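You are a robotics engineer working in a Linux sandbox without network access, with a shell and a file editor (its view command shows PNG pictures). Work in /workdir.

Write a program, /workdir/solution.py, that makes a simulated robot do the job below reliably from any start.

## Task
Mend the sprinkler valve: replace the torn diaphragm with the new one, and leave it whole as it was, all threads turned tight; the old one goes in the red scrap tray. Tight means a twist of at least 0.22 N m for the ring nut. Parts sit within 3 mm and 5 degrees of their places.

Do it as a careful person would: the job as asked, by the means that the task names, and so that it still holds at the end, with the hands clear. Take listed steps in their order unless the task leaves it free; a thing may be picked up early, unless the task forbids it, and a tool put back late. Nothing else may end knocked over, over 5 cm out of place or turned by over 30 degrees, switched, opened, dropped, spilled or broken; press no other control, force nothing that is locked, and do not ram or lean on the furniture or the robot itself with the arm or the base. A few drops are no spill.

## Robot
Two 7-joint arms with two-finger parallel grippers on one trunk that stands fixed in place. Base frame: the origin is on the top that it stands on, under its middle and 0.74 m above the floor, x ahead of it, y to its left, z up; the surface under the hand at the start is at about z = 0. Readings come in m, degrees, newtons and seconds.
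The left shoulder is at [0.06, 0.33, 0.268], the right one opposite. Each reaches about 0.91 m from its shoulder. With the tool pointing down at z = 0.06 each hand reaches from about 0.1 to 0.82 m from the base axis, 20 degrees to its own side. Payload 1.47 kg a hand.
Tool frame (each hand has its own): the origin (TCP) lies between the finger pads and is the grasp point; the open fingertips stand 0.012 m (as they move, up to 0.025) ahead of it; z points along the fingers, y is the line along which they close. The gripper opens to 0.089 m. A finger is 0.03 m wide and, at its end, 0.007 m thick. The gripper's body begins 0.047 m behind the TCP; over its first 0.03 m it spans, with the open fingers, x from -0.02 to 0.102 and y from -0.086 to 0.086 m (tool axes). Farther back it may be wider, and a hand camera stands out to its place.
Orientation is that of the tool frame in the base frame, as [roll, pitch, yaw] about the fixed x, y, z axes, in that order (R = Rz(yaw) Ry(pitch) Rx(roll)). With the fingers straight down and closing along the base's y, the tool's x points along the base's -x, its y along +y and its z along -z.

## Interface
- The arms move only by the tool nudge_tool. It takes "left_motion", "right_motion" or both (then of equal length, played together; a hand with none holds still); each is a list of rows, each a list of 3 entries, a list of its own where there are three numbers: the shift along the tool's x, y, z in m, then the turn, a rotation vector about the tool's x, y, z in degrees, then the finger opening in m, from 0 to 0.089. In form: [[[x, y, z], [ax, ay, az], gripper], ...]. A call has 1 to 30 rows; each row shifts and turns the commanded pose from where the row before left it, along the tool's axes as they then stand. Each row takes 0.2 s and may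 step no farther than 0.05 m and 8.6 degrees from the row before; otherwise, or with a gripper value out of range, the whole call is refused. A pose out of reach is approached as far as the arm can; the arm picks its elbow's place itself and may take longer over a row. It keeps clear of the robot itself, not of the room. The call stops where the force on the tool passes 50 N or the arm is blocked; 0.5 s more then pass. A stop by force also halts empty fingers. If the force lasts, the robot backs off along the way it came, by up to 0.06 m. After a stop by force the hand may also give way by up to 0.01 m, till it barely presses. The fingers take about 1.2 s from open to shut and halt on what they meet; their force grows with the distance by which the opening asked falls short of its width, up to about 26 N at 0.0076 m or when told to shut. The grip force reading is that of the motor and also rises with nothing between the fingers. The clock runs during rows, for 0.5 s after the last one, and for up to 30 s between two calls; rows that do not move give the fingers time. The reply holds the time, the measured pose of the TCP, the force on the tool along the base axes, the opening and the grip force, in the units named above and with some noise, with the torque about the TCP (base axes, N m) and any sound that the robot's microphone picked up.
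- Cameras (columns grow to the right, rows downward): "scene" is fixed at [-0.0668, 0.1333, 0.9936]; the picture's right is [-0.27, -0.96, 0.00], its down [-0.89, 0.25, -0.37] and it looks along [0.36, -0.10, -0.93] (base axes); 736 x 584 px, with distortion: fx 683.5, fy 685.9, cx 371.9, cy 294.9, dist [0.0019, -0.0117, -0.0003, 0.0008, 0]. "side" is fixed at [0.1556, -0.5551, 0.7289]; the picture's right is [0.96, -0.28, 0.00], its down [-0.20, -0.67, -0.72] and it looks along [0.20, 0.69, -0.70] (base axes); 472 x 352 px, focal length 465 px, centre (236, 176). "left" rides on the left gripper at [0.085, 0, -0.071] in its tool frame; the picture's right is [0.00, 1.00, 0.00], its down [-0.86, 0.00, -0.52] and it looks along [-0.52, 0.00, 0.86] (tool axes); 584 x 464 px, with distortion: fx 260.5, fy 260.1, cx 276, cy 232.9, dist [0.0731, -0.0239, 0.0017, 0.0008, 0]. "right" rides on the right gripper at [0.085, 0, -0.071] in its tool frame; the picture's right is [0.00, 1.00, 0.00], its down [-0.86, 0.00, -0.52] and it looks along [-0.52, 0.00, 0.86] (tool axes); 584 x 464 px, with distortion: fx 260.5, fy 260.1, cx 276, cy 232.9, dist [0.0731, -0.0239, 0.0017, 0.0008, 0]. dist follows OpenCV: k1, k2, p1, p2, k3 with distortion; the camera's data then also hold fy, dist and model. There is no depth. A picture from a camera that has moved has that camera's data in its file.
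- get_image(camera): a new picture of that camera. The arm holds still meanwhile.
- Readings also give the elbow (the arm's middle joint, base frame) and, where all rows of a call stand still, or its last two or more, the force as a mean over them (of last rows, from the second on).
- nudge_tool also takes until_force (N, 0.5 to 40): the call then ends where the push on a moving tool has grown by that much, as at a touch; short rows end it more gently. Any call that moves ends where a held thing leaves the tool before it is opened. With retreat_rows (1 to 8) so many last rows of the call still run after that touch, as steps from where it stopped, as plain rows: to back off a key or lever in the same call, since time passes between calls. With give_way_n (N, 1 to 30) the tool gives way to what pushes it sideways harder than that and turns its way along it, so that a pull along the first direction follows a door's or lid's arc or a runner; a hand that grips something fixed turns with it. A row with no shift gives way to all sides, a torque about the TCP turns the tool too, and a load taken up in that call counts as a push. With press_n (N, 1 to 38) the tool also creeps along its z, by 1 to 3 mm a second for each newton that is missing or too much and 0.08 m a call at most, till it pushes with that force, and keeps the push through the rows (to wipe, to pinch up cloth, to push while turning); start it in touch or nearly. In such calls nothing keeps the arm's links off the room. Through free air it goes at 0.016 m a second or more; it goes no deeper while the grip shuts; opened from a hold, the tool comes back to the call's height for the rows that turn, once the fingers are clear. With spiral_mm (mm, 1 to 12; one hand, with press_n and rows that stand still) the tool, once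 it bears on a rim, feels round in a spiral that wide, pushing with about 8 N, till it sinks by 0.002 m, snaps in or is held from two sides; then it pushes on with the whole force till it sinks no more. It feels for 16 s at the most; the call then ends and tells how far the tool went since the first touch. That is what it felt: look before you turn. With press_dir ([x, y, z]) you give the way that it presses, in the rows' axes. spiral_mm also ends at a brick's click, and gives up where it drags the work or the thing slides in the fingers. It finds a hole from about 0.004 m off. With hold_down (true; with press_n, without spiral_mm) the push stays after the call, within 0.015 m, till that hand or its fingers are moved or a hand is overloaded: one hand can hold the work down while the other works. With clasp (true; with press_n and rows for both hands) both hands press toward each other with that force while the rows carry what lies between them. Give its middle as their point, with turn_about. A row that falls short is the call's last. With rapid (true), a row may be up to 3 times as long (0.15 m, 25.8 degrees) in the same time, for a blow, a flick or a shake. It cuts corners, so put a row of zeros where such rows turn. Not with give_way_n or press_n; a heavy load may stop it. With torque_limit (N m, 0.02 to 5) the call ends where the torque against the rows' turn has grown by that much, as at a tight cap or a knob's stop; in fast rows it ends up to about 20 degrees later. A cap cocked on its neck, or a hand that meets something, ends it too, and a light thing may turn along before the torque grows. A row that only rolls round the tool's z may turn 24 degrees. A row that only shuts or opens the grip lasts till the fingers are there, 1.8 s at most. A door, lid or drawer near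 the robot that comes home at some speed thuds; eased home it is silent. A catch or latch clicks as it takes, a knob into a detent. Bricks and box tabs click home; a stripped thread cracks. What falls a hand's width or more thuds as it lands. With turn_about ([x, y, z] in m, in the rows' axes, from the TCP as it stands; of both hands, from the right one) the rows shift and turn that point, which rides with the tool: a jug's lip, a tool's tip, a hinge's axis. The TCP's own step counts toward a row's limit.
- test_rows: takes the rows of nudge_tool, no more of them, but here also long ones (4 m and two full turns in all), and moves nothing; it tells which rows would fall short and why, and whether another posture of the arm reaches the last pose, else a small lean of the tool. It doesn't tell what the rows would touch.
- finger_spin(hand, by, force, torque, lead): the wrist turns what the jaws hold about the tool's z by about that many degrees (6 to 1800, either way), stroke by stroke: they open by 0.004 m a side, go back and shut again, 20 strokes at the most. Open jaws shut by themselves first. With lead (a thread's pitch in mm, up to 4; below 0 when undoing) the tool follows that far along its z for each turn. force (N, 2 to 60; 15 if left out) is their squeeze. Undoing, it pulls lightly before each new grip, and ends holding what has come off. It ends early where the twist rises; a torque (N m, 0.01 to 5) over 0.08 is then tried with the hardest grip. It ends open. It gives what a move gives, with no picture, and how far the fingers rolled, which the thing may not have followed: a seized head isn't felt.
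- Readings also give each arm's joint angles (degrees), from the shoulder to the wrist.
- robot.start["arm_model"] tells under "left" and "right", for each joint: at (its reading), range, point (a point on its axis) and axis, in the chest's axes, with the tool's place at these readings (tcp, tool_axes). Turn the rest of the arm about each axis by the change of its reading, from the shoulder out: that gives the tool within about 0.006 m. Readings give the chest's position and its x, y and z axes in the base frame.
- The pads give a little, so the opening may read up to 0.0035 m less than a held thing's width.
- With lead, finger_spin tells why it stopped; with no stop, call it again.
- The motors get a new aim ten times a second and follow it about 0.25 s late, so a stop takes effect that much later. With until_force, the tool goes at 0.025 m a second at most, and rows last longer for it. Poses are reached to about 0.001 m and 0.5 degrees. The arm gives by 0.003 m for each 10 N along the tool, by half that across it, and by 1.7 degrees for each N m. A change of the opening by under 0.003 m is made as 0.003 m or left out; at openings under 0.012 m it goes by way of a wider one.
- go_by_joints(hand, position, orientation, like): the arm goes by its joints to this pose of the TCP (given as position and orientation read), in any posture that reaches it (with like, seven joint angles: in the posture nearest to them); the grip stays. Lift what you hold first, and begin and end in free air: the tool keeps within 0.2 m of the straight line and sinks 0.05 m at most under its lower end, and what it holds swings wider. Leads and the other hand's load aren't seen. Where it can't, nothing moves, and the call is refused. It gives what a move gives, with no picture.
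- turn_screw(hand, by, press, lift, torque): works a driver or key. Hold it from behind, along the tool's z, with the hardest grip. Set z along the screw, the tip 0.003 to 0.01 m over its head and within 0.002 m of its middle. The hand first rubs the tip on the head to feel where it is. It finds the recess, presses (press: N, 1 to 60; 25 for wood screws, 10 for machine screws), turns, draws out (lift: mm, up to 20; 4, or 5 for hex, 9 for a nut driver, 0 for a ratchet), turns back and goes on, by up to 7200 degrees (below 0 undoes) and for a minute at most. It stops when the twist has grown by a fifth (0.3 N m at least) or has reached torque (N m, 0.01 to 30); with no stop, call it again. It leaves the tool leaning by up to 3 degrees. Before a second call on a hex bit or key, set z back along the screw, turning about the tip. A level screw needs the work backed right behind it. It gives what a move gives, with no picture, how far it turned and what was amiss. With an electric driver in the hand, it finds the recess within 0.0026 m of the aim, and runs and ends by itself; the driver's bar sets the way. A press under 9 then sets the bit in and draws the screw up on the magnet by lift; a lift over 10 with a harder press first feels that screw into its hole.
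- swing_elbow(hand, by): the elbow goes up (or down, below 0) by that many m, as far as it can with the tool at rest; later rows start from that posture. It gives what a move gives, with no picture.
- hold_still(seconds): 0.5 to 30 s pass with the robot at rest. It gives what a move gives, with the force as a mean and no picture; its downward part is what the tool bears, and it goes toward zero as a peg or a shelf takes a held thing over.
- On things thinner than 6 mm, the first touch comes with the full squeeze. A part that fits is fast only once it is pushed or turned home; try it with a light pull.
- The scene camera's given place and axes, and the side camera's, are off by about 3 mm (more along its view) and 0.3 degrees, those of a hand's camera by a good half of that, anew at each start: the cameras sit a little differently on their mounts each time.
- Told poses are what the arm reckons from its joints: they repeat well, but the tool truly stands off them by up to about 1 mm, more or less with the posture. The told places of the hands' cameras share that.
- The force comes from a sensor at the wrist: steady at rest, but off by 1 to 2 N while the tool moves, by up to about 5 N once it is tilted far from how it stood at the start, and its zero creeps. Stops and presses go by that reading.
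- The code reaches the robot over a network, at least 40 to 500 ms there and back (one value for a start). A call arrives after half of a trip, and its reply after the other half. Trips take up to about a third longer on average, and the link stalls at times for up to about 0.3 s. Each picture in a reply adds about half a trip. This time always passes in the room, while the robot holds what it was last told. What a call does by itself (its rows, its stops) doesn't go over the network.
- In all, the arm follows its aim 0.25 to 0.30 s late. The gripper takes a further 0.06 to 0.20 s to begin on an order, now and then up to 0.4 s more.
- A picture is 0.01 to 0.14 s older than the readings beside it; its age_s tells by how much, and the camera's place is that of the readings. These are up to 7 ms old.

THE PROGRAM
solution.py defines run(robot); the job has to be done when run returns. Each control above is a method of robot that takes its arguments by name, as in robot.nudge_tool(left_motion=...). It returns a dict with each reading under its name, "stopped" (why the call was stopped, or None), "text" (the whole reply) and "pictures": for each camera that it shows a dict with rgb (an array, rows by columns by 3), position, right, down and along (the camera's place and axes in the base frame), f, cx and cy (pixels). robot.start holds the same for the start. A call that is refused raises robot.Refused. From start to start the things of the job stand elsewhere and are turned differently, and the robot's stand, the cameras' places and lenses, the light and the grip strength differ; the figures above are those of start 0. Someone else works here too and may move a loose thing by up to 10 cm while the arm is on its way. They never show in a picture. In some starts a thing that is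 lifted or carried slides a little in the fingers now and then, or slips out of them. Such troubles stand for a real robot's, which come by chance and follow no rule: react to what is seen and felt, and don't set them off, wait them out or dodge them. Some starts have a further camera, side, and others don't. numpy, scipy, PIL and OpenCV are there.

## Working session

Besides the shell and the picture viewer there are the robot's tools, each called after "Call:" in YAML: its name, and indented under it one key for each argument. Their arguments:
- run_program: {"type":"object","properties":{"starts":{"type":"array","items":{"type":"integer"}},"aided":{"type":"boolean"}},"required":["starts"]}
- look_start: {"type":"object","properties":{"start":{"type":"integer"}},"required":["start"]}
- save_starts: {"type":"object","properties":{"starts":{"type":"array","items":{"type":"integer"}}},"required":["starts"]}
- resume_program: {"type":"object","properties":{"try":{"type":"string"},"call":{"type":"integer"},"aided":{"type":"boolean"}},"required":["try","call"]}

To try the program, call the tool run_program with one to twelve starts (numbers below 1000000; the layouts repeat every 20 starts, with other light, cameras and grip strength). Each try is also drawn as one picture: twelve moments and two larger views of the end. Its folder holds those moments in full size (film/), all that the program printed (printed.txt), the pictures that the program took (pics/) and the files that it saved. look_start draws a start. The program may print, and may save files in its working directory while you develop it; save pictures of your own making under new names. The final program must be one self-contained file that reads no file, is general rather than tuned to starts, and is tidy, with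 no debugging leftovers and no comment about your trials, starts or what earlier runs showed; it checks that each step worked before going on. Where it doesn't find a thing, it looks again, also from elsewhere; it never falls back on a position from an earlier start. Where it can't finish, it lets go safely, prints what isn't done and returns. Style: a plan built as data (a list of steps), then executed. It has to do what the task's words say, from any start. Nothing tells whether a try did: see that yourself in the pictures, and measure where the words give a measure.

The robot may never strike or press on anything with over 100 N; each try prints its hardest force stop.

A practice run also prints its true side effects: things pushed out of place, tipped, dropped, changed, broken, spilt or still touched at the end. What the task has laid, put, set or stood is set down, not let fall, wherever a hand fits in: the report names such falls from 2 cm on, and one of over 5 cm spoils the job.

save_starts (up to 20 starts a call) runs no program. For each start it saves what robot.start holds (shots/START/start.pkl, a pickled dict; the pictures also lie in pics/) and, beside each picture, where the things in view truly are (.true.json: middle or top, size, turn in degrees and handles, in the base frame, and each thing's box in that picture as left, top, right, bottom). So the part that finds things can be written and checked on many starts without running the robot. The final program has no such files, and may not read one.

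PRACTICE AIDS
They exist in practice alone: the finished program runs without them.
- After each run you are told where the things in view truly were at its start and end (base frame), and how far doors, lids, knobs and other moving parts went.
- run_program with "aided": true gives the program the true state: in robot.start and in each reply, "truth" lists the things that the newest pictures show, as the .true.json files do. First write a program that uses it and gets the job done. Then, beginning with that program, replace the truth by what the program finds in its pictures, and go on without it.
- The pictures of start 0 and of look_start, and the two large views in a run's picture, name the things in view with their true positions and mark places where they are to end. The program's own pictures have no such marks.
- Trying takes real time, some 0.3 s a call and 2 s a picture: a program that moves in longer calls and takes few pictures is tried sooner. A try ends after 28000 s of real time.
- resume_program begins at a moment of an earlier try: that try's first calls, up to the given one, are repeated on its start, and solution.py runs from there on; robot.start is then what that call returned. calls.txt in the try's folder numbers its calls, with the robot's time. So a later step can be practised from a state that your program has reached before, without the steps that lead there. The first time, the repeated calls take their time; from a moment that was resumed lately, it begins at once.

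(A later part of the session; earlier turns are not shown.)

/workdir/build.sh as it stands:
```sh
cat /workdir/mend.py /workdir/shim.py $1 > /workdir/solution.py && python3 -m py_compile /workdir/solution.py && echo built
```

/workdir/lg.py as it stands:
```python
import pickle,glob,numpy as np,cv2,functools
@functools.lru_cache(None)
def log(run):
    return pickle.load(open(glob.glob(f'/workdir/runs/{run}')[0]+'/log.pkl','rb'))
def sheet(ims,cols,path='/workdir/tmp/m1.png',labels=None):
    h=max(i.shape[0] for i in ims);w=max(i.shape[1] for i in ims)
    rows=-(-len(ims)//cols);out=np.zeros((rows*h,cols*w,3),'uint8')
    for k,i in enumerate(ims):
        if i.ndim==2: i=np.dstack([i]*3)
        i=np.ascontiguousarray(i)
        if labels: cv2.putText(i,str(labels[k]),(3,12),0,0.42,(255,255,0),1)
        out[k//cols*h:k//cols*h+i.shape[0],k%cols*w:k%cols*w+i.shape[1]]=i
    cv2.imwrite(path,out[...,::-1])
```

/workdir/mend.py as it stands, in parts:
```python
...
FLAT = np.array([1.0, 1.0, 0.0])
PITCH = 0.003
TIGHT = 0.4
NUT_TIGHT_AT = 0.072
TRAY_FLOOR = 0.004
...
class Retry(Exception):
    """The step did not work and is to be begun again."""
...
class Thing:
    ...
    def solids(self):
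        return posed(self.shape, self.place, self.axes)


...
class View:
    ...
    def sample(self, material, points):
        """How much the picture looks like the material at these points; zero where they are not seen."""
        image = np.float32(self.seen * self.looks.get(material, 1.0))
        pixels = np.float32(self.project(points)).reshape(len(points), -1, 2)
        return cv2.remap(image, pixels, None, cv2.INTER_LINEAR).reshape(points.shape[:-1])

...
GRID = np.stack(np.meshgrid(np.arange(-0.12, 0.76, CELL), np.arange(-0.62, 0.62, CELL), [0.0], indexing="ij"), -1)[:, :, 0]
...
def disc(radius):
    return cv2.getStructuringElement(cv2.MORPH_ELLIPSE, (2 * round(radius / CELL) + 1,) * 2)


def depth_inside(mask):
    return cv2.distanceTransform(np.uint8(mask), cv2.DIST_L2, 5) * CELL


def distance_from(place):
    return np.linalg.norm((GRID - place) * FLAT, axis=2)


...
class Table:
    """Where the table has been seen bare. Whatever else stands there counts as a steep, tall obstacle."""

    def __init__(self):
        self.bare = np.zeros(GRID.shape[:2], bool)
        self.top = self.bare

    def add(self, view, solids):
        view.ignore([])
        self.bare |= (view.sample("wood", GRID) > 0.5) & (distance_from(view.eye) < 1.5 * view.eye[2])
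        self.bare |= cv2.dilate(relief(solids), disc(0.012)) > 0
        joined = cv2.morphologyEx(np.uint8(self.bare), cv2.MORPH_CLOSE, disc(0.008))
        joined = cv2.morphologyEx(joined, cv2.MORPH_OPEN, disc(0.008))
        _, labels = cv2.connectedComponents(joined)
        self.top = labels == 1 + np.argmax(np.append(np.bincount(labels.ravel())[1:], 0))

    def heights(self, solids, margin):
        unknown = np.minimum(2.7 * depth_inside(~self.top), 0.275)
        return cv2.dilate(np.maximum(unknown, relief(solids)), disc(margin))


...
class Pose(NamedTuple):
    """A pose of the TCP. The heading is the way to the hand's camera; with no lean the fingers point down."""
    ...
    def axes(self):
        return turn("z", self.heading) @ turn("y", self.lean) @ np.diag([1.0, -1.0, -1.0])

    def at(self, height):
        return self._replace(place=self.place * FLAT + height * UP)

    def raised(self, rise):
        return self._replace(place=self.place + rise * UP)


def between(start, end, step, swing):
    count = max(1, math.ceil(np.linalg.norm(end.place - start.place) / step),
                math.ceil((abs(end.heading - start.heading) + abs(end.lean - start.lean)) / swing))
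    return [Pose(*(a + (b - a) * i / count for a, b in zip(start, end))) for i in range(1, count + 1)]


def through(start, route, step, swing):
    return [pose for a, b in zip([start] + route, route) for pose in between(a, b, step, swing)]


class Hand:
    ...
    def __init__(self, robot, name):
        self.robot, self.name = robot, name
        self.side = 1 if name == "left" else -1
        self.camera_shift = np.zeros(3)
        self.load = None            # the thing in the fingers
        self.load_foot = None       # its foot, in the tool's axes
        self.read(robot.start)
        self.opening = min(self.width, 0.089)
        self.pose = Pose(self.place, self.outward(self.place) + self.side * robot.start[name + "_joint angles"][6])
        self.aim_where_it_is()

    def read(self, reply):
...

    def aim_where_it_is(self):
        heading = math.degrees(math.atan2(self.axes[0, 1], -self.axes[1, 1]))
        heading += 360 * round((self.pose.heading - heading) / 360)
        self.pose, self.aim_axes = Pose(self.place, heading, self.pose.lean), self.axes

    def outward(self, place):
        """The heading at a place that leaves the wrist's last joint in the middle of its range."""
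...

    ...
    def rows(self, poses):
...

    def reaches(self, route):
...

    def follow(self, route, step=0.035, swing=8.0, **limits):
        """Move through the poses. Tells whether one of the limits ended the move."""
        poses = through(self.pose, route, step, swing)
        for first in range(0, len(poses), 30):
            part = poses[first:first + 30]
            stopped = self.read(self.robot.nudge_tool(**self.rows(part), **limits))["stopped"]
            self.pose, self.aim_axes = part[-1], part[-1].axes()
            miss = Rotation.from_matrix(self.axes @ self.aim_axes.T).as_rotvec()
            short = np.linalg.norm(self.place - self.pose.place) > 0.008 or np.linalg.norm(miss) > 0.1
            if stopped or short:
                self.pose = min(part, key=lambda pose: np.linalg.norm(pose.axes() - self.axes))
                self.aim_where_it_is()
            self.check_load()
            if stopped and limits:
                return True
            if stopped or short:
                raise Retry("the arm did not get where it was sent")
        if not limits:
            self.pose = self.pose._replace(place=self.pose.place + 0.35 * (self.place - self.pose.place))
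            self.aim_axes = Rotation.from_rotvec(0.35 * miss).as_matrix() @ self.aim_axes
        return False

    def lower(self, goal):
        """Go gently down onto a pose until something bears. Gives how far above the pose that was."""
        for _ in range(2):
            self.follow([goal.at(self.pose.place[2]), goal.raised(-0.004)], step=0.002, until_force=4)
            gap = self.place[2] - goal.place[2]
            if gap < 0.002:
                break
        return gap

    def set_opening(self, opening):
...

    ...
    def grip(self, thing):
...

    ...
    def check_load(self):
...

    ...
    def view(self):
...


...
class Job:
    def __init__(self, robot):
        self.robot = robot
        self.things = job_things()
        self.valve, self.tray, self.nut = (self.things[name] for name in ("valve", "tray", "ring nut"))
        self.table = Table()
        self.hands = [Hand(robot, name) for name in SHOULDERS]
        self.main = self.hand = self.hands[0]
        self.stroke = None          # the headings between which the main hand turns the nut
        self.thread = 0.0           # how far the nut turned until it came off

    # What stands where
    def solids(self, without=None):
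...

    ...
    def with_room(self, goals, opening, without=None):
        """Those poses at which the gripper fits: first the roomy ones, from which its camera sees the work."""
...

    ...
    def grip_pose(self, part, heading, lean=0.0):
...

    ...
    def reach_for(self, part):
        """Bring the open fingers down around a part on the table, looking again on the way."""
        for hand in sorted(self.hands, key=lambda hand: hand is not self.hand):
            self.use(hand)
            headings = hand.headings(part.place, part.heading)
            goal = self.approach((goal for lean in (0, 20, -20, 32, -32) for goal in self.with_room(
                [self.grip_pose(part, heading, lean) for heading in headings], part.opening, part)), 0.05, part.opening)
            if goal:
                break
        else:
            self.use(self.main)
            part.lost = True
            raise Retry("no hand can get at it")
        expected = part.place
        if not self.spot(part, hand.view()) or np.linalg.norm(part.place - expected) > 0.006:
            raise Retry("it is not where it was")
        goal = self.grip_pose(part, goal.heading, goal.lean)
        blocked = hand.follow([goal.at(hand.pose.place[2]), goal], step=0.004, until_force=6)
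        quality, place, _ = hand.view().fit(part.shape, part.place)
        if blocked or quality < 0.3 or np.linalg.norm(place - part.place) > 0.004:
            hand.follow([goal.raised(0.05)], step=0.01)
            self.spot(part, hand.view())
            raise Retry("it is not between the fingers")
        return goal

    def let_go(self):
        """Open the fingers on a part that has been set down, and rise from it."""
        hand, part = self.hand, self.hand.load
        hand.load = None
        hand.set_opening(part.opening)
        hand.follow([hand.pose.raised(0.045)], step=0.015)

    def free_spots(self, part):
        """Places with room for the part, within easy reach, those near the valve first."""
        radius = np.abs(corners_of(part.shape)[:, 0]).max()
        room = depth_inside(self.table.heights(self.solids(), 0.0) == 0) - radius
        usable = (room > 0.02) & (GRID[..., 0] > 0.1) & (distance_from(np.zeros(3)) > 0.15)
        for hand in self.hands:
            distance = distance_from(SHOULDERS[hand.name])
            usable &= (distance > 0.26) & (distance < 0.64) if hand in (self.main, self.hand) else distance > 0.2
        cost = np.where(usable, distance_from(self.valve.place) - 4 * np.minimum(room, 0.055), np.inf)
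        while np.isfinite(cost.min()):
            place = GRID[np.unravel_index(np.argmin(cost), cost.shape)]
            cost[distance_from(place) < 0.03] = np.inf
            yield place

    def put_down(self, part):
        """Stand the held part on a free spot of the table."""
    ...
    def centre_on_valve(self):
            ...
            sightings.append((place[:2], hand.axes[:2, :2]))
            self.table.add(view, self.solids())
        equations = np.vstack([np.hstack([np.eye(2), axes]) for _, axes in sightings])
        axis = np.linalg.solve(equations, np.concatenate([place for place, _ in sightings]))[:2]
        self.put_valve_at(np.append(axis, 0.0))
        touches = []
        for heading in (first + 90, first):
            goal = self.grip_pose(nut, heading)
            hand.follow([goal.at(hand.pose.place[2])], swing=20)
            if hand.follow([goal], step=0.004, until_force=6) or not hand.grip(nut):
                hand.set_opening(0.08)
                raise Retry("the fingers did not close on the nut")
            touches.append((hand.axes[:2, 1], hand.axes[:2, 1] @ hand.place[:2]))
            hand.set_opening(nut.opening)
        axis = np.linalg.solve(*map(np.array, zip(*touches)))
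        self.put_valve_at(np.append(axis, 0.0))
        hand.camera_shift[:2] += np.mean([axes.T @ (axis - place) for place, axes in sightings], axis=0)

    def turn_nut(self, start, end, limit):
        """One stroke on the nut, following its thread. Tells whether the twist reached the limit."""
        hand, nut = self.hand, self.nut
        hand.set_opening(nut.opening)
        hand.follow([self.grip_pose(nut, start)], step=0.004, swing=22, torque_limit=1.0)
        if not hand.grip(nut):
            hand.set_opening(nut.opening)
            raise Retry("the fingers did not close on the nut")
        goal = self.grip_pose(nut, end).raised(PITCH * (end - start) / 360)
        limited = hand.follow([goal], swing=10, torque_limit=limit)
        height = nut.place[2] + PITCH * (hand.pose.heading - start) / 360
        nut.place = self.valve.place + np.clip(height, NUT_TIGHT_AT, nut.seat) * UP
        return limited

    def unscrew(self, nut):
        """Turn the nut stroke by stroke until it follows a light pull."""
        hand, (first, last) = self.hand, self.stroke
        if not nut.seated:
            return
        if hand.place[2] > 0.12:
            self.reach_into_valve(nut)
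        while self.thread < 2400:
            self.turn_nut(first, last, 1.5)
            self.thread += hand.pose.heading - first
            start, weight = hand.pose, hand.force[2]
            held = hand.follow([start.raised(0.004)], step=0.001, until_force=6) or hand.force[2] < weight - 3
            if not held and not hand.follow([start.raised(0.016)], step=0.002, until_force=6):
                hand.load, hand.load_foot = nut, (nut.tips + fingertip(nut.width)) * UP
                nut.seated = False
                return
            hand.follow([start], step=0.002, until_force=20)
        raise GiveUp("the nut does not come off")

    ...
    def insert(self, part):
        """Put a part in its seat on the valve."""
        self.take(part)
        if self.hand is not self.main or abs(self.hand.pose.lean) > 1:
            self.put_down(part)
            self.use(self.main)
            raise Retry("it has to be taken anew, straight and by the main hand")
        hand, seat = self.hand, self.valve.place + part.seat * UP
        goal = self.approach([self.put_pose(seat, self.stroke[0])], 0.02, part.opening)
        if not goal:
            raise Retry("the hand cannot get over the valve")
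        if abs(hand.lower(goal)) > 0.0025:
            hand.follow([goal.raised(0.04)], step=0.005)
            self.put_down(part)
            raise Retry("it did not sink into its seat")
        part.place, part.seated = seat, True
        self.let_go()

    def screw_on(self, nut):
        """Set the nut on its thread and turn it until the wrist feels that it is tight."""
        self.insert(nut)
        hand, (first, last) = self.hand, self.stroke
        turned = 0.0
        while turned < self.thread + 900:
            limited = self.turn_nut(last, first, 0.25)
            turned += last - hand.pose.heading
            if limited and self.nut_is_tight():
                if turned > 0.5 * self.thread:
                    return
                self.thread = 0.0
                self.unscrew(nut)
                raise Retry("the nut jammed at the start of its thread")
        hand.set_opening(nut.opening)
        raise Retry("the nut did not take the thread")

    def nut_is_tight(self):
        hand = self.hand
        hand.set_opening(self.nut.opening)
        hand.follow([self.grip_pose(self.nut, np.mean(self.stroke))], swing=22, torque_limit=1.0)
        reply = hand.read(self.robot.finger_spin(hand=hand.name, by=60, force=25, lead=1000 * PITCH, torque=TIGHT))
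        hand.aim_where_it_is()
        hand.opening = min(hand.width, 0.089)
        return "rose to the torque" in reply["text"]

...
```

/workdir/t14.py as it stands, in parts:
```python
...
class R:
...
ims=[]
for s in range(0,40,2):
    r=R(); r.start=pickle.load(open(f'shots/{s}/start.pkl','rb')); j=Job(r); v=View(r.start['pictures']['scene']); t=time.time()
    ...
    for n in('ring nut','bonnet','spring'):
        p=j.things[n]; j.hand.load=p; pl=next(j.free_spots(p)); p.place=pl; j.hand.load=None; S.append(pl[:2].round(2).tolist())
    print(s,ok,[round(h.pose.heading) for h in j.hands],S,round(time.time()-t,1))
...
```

View /workdir/tmp/m1.png

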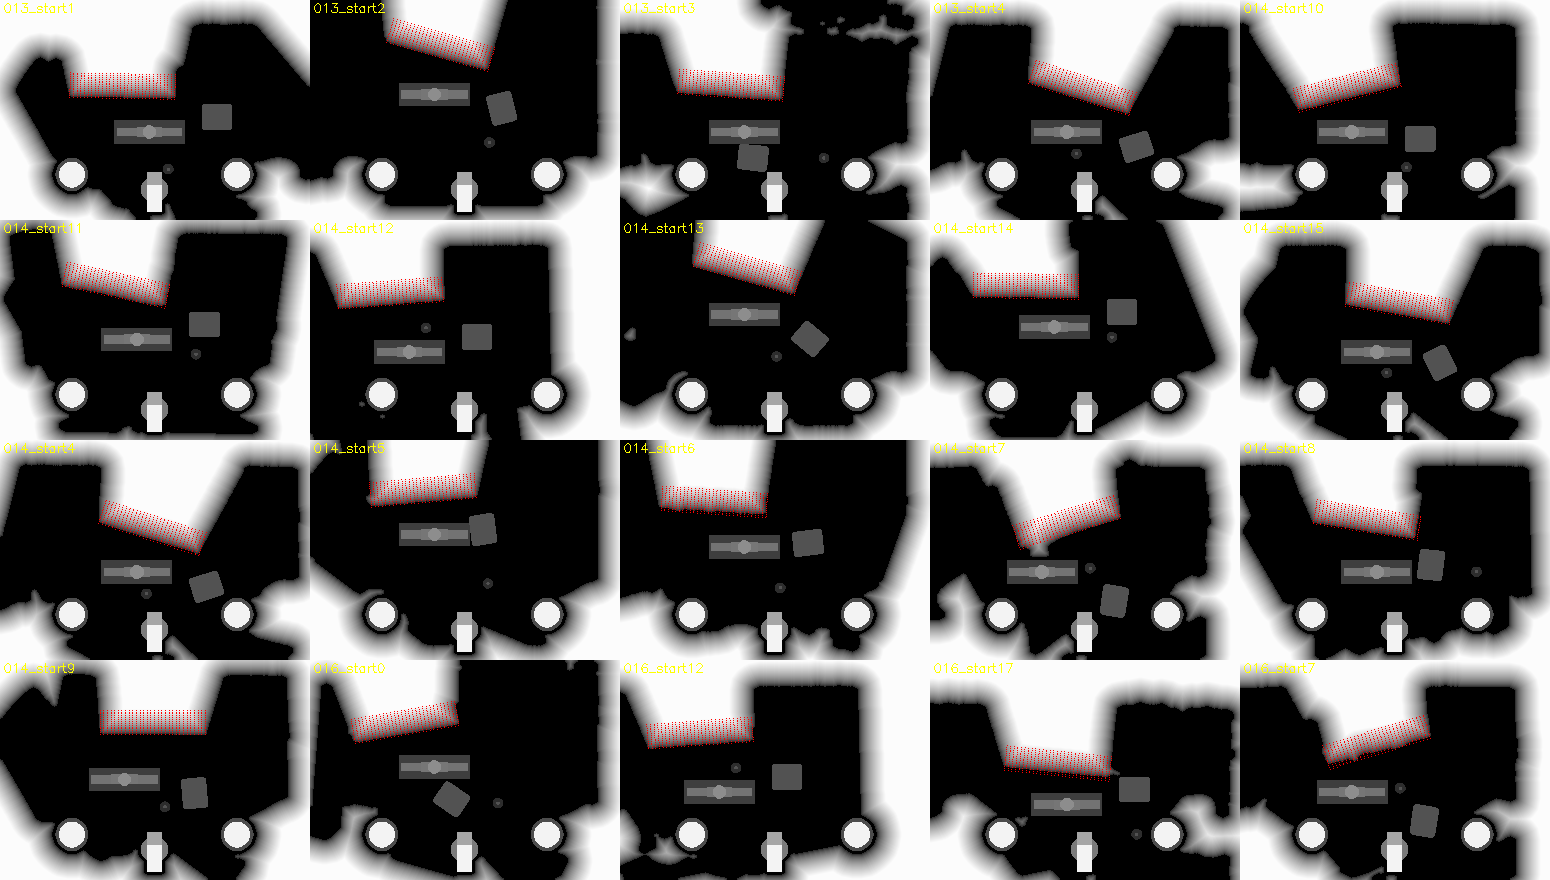

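```bash
cd /workdir && cp mend.py old_mend_016.py && python3 - <<'E'
s=open('mend.py').read()
def rep(a,b,n=1):
    global s
    assert s.count(a)==n,(s.count(a),a)
    s=s.replace(a,b)
rep('''        self.bare |= (view.sample("wood", GRID) > 0.5) & (distance_from(view.eye) < 1.5 * view.eye[2])
''','''        wood = (view.sample("wood", GRID) > 0.9) & (distance_from(view.eye) < 1.5 * view.eye[2])
        self.bare |= cv2.morphologyEx(np.uint8(wood), cv2.MORPH_OPEN, disc(0.02)) > 0
''')
rep('''        unknown = np.minimum(2.7 * depth_inside(~self.top), 0.275)
''','''        unknown = np.minimum(2.7 * depth_inside(np.repeat(~self.top, 3, axis=1))[:, 1::3], 0.275)
''')
rep('''    """Where the table has been seen bare. Whatever else stands there counts as a steep, tall obstacle."""''',
'''    """Where the table has been seen bare. The rest counts as tall and steep, like the leaflet on its stand."""''')
rep('''    def aim_where_it_is(self):
        heading = math.degrees(math.atan2(self.axes[0, 1], -self.axes[1, 1]))
        heading += 360 * round((self.pose.heading - heading) / 360)
        self.pose, self.aim_axes = Pose(self.place, heading, self.pose.lean), self.axes
''','''    def find_aim(self, path):
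        """After a move that ended early: the commanded pose is where the hand stands on its path, or off it."""
        heading = math.degrees(math.atan2(self.axes[0, 1], -self.axes[1, 1]))

        def beyond(pose):
            return (heading - pose.heading + 180) % 360 - 180

        def gap(pose):
            return np.linalg.norm(pose.place - self.place) + 0.0005 * abs(beyond(pose))

        nearest = min(path, key=gap)
        if gap(nearest) < 0.004:
            self.pose, self.aim_axes = nearest, nearest.axes()
        else:
            self.pose, self.aim_axes = Pose(self.place, nearest.heading + beyond(nearest), nearest.lean), self.axes
''')
rep('''        self.pose = Pose(self.place, self.outward(self.place) + self.side * robot.start[name + "_joint angles"][6])
        self.aim_where_it_is()
''','''        self.pose = self.aim_axes = None
        self.find_aim([Pose(self.place, self.outward(self.place) + self.side * robot.start[name + "_joint angles"][6])])
''')
rep('''            part = poses[first:first + 30]
            stopped = self.read(self.robot.nudge_tool(**self.rows(part), **limits))["stopped"]
            self.pose, self.aim_axes = part[-1], part[-1].axes()
            miss = Rotation.from_matrix(self.axes @ self.aim_axes.T).as_rotvec()
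            short = np.linalg.norm(self.place - self.pose.place) > 0.008 or np.linalg.norm(miss) > 0.1
            if stopped or short:
                self.pose = min(part, key=lambda pose: np.linalg.norm(pose.axes() - self.axes))
                self.aim_where_it_is()
            self.check_load()
''','''            start, part = self.pose, poses[first:first + 30]
            stopped = self.read(self.robot.nudge_tool(**self.rows(part), **limits))["stopped"]
            self.pose, self.aim_axes = part[-1], part[-1].axes()
            miss = Rotation.from_matrix(self.axes @ self.aim_axes.T).as_rotvec()
            short = np.linalg.norm(self.place - self.pose.place) > 0.008 or np.linalg.norm(miss) > 0.1
            if stopped or short:
                self.find_aim([start] + through(start, part, 0.0005, 1.0))
            self.check_load()
''')
rep('''        if not limits:
            self.pose = self.pose._replace(place''','''        if self.load or self.opening:
            self.pose = self.pose._replace(place''')
rep('''    def lower(self, goal):''','''    def roll_to(self, goal):
        """Shift to a pose nearby, then roll to its heading with the fingers open."""
        if self.follow([goal._replace(heading=self.pose.heading), goal], step=0.004, swing=22.0, torque_limit=1.0):
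            raise Retry("the fingers met something")

    def lower(self, goal):''')
rep('''        self.thread = 0.0           # how far the nut turned until it came off
''','')
rep('''            hand.follow([goal.at(hand.pose.place[2])], swing=20)
''','''            hand.roll_to(goal.at(hand.pose.place[2]))
''')
rep('''        hand.follow([self.grip_pose(nut, start)], step=0.004, swing=22, torque_limit=1.0)
''','''        hand.roll_to(self.grip_pose(nut, start))
''')
rep('''        limited = hand.follow([goal], swing=10, torque_limit=limit)
''','''        limited = hand.follow([goal], torque_limit=limit)
''')
rep('''        while self.thread < 2400:
            self.turn_nut(first, last, 1.5)
            self.thread += hand.pose.heading - first
''','''        for _ in range(math.ceil(MOST_TURNING / (last - first))):
            self.turn_nut(first, last, 1.5)
''')
rep('''PITCH = 0.003
''','''PITCH = 0.003
MOST_TURNING = 2200
''')
rep('''        self.insert(nut)
        hand, (first, last) = self.hand, self.stroke
        turned = 0.0
        while turned < self.thread + 900:
            limited = self.turn_nut(last, first, 0.25)
            turned += last - hand.pose.heading
            if limited and self.nut_is_tight():
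                if turned > 0.5 * self.thread:
                    return
                self.thread = 0.0
                self.unscrew(nut)
                raise Retry("the nut jammed at the start of its thread")
        hand.set_opening(nut.opening)
        raise Retry("the nut did not take the thread")
''','''        if not nut.seated:
            self.insert(nut)
        first, last = self.stroke
        for _ in range(math.ceil(MOST_TURNING / (last - first))):
            if self.turn_nut(last, first, 0.25) and self.nut_is_tight():
                if nut.place[2] < NUT_TIGHT_AT + PITCH:
                    return
                break
        self.unscrew(nut)
        self.put_down(nut)
        raise Retry("the nut did not run down its thread")
''')
rep('''        hand.follow([self.grip_pose(self.nut, np.mean(self.stroke))], swing=22, torque_limit=1.0)
''','''        hand.roll_to(self.grip_pose(self.nut, np.mean(self.stroke)))
''')
rep('''        hand.aim_where_it_is()
        hand.opening = min''','''        hand.find_aim([hand.pose])
        hand.opening = min''')
rep('''    def let_go(self):
        """Open the fingers on a part that has been set down, and rise from it."""
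        hand, part = self.hand, self.hand.load
        hand.load = None
        hand.set_opening(part.opening)
        hand.follow([hand.pose.raised(0.045)], step=0.015)
''','''    def centre_in_fingers(self, part, goal):
        """Where there is room, squeeze the part once crosswise, which brings it to the middle of the pads."""
        hand = self.hand
        for angle in sorted((90, -90), key=lambda angle: angle * (goal.heading - hand.outward(goal.place))):
            sweep = between(goal, goal._replace(heading=goal.heading + angle), 1.0, 10.0)
            if len(self.with_room(sweep, part.opening, part)) == len(sweep) and hand.reaches(sweep[-1:]):
                hand.roll_to(sweep[-1])
                if hand.grip(part):
                    part.place = part.place + hand.axes[:, 1] * FLAT * (hand.axes[:, 1] @ (hand.place - part.place))
                hand.set_opening(part.opening)
                hand.roll_to(goal)
                return

    def let_go(self, rise=0.045):
        """Open the fingers on a part that has been set down, and rise from it."""
        hand, part = self.hand, self.hand.load
        hand.load = None
        hand.set_opening(part.opening)
        hand.follow([hand.pose.raised(rise)], step=0.015)
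''')
rep('''            raise Retry("it is not between the fingers")
        return goal
''','''            raise Retry("it is not between the fingers")
        if not goal.lean:
            self.centre_in_fingers(part, goal)
        return goal
''')
rep('''        part.place, part.seated = seat, True
        self.let_go()
''','''        part.place, part.seated = seat, True
        self.let_go(0.0 if part is self.nut else 0.045)
''')
rep('''        room = depth_inside(self.table.heights(self.solids(), 0.0) == 0) - radius
''','''        heights = self.table.heights(self.solids(), 0.0)
        room, headroom = depth_inside(heights == 0) - radius, depth_inside(heights < 0.1)
''')
rep('''        cost = np.where(usable, distance_from(self.valve.place) - 4 * np.minimum(room, 0.055), np.inf)
''','''        cost = distance_from(self.valve.place) - 4 * np.minimum(room, 0.055) - 3 * np.minimum(headroom, 0.19)
        cost[~usable] = np.inf
''')
open('mend.py','w').write(s)
E
sed -i 's/range(0,40,2)/range(20)/' t14.py; python3 - <<'E'
s=open('/workdir/t14.py').read()
s=s.replace("p.place=pl;","p.place=pl; p.seated=False;")
open('/workdir/t14.py','w').write(s)
E
python3 t14.py && sh build.sh
```

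```text
0 [True, True, True] [-180, 180] [[0.33, -0.1], [0.25, -0.07], [0.24, 0.14]] 2.2
1 [True, True, True] [-180, 180] [[0.2, -0.18], [0.11, -0.14], [0.26, -0.16]] 2.8
2 [True, True, True] [-180, 180] [[0.24, -0.01], [0.21, 0.11], [0.27, 0.17]] 1.9
3 [True, True, True] [-180, 180] [[0.23, -0.13], [0.32, -0.2], [0.23, -0.06]] 1.9
4 [True, True, True] [-180, 180] [[0.32, 0.32], [0.4, 0.39], [0.31, 0.24]] 2.0
5 [True, True, True] [-180, 178] [[0.24, -0.01], [0.21, 0.12], [0.27, 0.18]] 1.9
6 [True, True, True] [-180, 179] [[0.34, 0.35], [0.23, -0.13], [0.23, 0.13]] 2.5
7 [True, True, True] [180, 182] [[0.26, -0.13], [0.31, -0.23], [0.25, -0.07]] 2.1
8 [True, True, True] [-179, 180] [[0.32, 0.29], [0.33, -0.25], [0.14, -0.14]] 2.8
9 [True, True, True] [-180, 180] [[0.31, -0.07], [0.39, 0.3], [0.24, -0.06]] 3.0
10 [True, True, True] [-180, 178] [[0.34, -0.16], [0.11, 0.14], [0.26, -0.01]] 1.6
11 [True, True, True] [-179, 180] [[0.32, 0.29], [0.16, 0.09], [0.26, -0.12]] 2.0
12 [True, True, True] [177, 180] [[0.42, -0.09], [0.1, 0.13], [0.26, 0.04]] 2.0
13 [True, True, True] [-180, 177] [[0.21, 0.11], [0.28, -0.02], [0.27, 0.18]] 1.8
14 [True, True, True] [-180, 179] [[0.32, 0.34], [0.2, 0.04], [0.22, 0.13]] 2.3
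15 [True, True, True] [-180, 175] [[0.32, 0.3], [0.41, 0.35], [0.3, 0.24]] 2.2
16 [True, True, True] [-180, 180] [[0.33, 0.34], [0.32, -0.08], [0.23, 0.13]] 1.9
17 [True, True, True] [-178, 180] [[0.14, -0.14], [0.39, 0.52], [0.19, -0.1]] 1.2
18 [True, True, True] [-180, 180] [[0.31, 0.4], [0.17, -0.15], [0.24, -0.1]] 1.4
19 [True, True, True] [-180, 180] [[0.32, -0.19], [0.3, -0.12], [0.21, 0.12]] 2.6
built
```

```bash
cd /workdir && python3 - <<'E'
s=open('mend.py').read()
a='''        def gap(pose):
            return np.linalg.norm(pose.place - self.place) + 0.0005 * abs(beyond(pose))

        nearest = min(path, key=gap)
        if gap(nearest) < 0.004:
'''
b='''        nearest = min(path, key=lambda pose: np.linalg.norm(pose.place - self.place) + 0.0005 * abs(beyond(pose)))
        if np.linalg.norm(nearest.place - self.place) < 0.003 and abs(beyond(nearest)) < 1.5:
'''
assert a in s
s=s.replace(a,b)
a='''        self.pose = self.aim_axes = None
        self.find_aim([Pose(self.place, self.outward(self.place) + self.side * robot.start[name + "_joint angles"][6])])
'''
b='''        self.pose = self.aim_axes = None
        twist = self.side * robot.start[name + "_joint angles"][6]
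        self.find_aim([Pose(self.place, self.outward(self.place) + twist)])
'''
assert a in s
s=s.replace(a,b)
open('mend.py','w').write(s)
E
sh build.sh
```

```text
built
```

Call:
run_program:
  starts: [0,7,12,17,1,10,3,4]
  aided: true

```text
start 0: the program ran to its end; ended at 588 s after 324 calls; force stops 0; side effects: none; picture: runs/017_start0/film.png
truly, at the start (base frame, m): new diaphragm middle [0.185, -0.134, 0.014], turned 113.0 degrees; valve bonnet middle [0.33, 0.12, 0.107], turned -90.0 degrees; ring nut middle [0.33, 0.12, 0.082], turned -90.0 degrees; red scrap tray top [0.201, 0.051, 0.004], turned 56.0 degrees; leaflet middle [0.555, 0.246, 0.133], turned -80.0 degrees; red scrap tray middle [0.201, 0.051, 0.013], turned 56.0 degrees
truly, at the end (base frame, m): new diaphragm middle [0.33, 0.12, 0.084], turned 112.0 degrees; valve bonnet middle [0.331, 0.12, 0.107], turned -93.0 degrees; ring nut middle [0.33, 0.12, 0.082], turned -145.0 degrees; torn diaphragm middle [0.202, 0.05, 0.018], turned -90.0 degrees; red scrap tray top [0.201, 0.051, 0.004], turned 56.0 degrees; red scrap tray middle [0.201, 0.051, 0.013], turned 56.0 degrees; leaflet middle [0.555, 0.246, 0.133], turned -80.0 degrees
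insert bonnet: it slipped out of the fingers; trying again
screw on ring nut: it did not sink into its seat; trying again
screw on ring nut: it did not sink into its seat; trying again
screw on ring nut: it did not sink into its seat; trying again
The valve is mended and tight, and the torn diaphragm is in the scrap tray.

start 7: the program ran to its end; ended at 200 s after 114 calls; force stops 0; side effects: none; picture: runs/017_start7/film.png
truly, at the start (base frame, m): new diaphragm middle [0.245, -0.023, 0.014], turned -110.0 degrees; valve bonnet middle [0.23, 0.17, 0.107], turned -90.0 degrees; ring nut middle [0.23, 0.17, 0.082], turned -90.0 degrees; red scrap tray top [0.114, -0.119, 0.004], turned -9.0 degrees; leaflet middle [0.475, 0.085, 0.133], turned -73.0 degrees
truly, at the end (base frame, m): new diaphragm middle [0.245, -0.023, 0.014], turned -110.0 degrees; valve spring middle [0.23, 0.17, 0.087], turned -90.0 degrees; valve bonnet middle [0.459, 0.283, 0.021], turned -107.0 degrees; ring nut middle [0.261, -0.128, 0.01], turned 149.0 degrees; torn diaphragm middle [0.23, 0.17, 0.084], turned -90.0 degrees; red scrap tray top [0.114, -0.119, 0.004], turned -9.0 degrees
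set aside bonnet: it slipped out of the fingers; trying again
Stopped at 'set aside bonnet': it is nowhere to be seen.
Not done: set aside bonnet, set aside spring, scrap torn diaphragm, insert new diaphragm, insert spring, insert bonnet, screw on ring nut, withdraw.

start 12: the program ran to its end; ended at 412 s after 213 calls; force stops 0; side effects: none; picture: runs/017_start12/film.png
truly, at the start (base frame, m): new diaphragm middle [0.327, 0.154, 0.014], turned -153.0 degrees; valve bonnet middle [0.23, 0.22, 0.107], turned -90.0 degrees; ring nut middle [0.23, 0.22, 0.082], turned -90.0 degrees; red scrap tray top [0.29, -0.05, 0.004], turned -90.0 degrees; leaflet middle [0.513, 0.301, 0.133], turned -86.0 degrees; red scrap tray middle [0.29, -0.05, 0.013], turned -90.0 degrees
truly, at the end (base frame, m): new diaphragm middle [0.23, 0.22, 0.084], turned -153.0 degrees; valve bonnet middle [0.23, 0.221, 0.107], turned -91.0 degrees; ring nut middle [0.23, 0.22, 0.082], turned -144.0 degrees; torn diaphragm middle [0.291, -0.049, 0.018], turned -90.0 degrees; red scrap tray top [0.29, -0.05, 0.004], turned -90.0 degrees; leaflet middle [0.513, 0.301, 0.133], turned -86.0 degrees; red scrap tray middle [0.29, -0.05, 0.013], turned -90.0 degrees
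The valve is mended and tight, and the torn diaphragm is in the scrap tray.

start 17: the program ran to its end; ended at 537 s after 391 calls; force stops 0; side effects: none; picture: runs/017_start17/film.png
truly, at the start (base frame, m): new diaphragm middle [0.061, -0.209, 0.014], turned 3.0 degrees; valve bonnet middle [0.18, 0.07, 0.107], turned -90.0 degrees; ring nut middle [0.18, 0.07, 0.082], turned -90.0 degrees; red scrap tray top [0.24, -0.2, 0.004], turned -90.0 degrees; leaflet middle [0.391, 0.101, 0.133], turned -96.0 degrees; red scrap tray middle [0.24, -0.2, 0.013], turned -90.0 degrees
truly, at the end (base frame, m): new diaphragm middle [0.181, 0.07, 0.084], turned 135.0 degrees; valve bonnet middle [0.18, 0.07, 0.107], turned -122.0 degrees; ring nut middle [0.18, 0.07, 0.082], turned 73.0 degrees; torn diaphragm middle [0.24, -0.2, 0.018], turned -89.0 degrees; red scrap tray top [0.24, -0.2, 0.004], turned -90.0 degrees; leaflet middle [0.391, 0.101, 0.133], turned -96.0 degrees; red scrap tray middle [0.24, -0.2, 0.013], turned -90.0 degrees
insert new diaphragm: it is not where it was; trying again
insert new diaphragm: it has to be taken anew, straight and by the main hand; trying again
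insert bonnet: it is not where it was; trying again
The valve is mended and tight, and the torn diaphragm is in the scrap tray.

start 1: the program ran to its end; ended at 467 s after 230 calls; force stops 0; side effects: none; picture: runs/017_start1/film.png
truly, at the start (base frame, m): new diaphragm middle [0.081, -0.055, 0.014], turned 25.0 degrees; valve bonnet middle [0.23, 0.02, 0.107], turned -90.0 degrees; ring nut middle [0.23, 0.02, 0.082], turned -90.0 degrees; red scrap tray top [0.29, -0.25, 0.004], turned -90.0 degrees; leaflet middle [0.461, 0.127, 0.133], turned -91.0 degrees; red scrap tray middle [0.29, -0.25, 0.013], turned -90.0 degrees
truly, at the end (base frame, m): new diaphragm middle [0.231, 0.02, 0.084], turned 83.0 degrees; valve bonnet middle [0.231, 0.02, 0.107], turned -90.0 degrees; ring nut middle [0.23, 0.02, 0.082], turned -144.0 degrees; torn diaphragm middle [0.291, -0.252, 0.018], turned -91.0 degrees; red scrap tray top [0.29, -0.251, 0.004], turned -90.0 degrees; leaflet middle [0.475, 0.131, 0.133], turned -88.0 degrees; red scrap tray middle [0.29, -0.251, 0.013], turned -90.0 degrees
insert new diaphragm: it has to be taken anew, straight and by the main hand; trying again
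The valve is mended and tight, and the torn diaphragm is in the scrap tray.

start 10: the program ran to its end; ended at 483 s after 225 calls; force stops 0; side effects: none; picture: runs/017_start10/film.png
truly, at the start (base frame, m): new diaphragm middle [0.089, -0.048, 0.014], turned 15.0 degrees; valve bonnet middle [0.23, 0.17, 0.107], turned -90.0 degrees; ring nut middle [0.23, 0.17, 0.082], turned -90.0 degrees; red scrap tray top [0.202, -0.103, 0.004], turned 90.0 degrees; leaflet middle [0.453, 0.2, 0.133], turned -76.0 degrees
truly, at the end (base frame, m): valve bonnet middle [0.23, 0.171, 0.107], turned -90.0 degrees; ring nut middle [0.23, 0.17, 0.082], turned -147.0 degrees; torn diaphragm middle [0.202, -0.104, 0.018], turned -89.0 degrees; red scrap tray top [0.202, -0.103, 0.004], turned 90.0 degrees; leaflet middle [0.453, 0.2, 0.133], turned -76.0 degrees; red scrap tray middle [0.202, -0.103, 0.013], turned 90.0 degrees
insert new diaphragm: it slipped out of the fingers; trying again
The valve is mended and tight, and the torn diaphragm is in the scrap tray.

start 3: the program ran to its end; ended at 433 s after 252 calls; force stops 0; side effects: none; picture: runs/017_start3/film.png
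truly, at the start (base frame, m): new diaphragm middle [0.126, -0.197, 0.014], turned 17.0 degrees; valve bonnet middle [0.23, 0.12, 0.107], turned -90.0 degrees; ring nut middle [0.23, 0.12, 0.082], turned -90.0 degrees; red scrap tray top [0.127, 0.087, 0.004], turned -96.0 degrees; leaflet middle [0.464, 0.17, 0.133], turned -94.0 degrees; red scrap tray middle [0.127, 0.087, 0.013], turned -96.0 degrees
truly, at the end (base frame, m): new diaphragm middle [0.23, 0.12, 0.084], turned -148.0 degrees; valve bonnet middle [0.231, 0.12, 0.107], turned -89.0 degrees; ring nut middle [0.23, 0.12, 0.082], turned -145.0 degrees; torn diaphragm middle [0.126, 0.087, 0.018], turned 75.0 degrees; red scrap tray top [0.127, 0.087, 0.004], turned -96.0 degrees; red scrap tray middle [0.127, 0.087, 0.013], turned -96.0 degrees; leaflet middle [0.469, 0.176, 0.133], turned -94.0 degrees
insert new diaphragm: it has to be taken anew, straight and by the main hand; trying again
The valve is mended and tight, and the torn diaphragm is in the scrap tray.

start 4: the program ran to its end; ended at 457 s after 231 calls; force stops 0; side effects: none; picture: runs/017_start4/film.png
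truly, at the start (base frame, m): new diaphragm middle [0.143, 0.032, 0.014], turned -53.0 degrees; valve bonnet middle [0.23, 0.07, 0.107], turned -90.0 degrees; ring nut middle [0.23, 0.07, 0.082], turned -90.0 degrees; red scrap tray top [0.171, -0.208, 0.004], turned 108.0 degrees; leaflet middle [0.451, -0.006, 0.133], turned -108.0 degrees; red scrap tray middle [0.171, -0.208, 0.013], turned 108.0 degrees
truly, at the end (base frame, m): new diaphragm middle [0.231, 0.07, 0.084], turned 126.0 degrees; valve bonnet middle [0.23, 0.07, 0.107], turned -90.0 degrees; ring nut middle [0.23, 0.07, 0.082], turned -148.0 degrees; torn diaphragm middle [0.171, -0.208, 0.018], turned -119.0 degrees; red scrap tray top [0.171, -0.208, 0.004], turned 108.0 degrees; leaflet middle [0.451, -0.006, 0.133], turned -108.0 degrees; red scrap tray middle [0.171, -0.208, 0.013], turned 108.0 degrees
insert new diaphragm: it has to be taken anew, straight and by the main hand; trying again
The valve is mended and tight, and the torn diaphragm is in the scrap tray.
```

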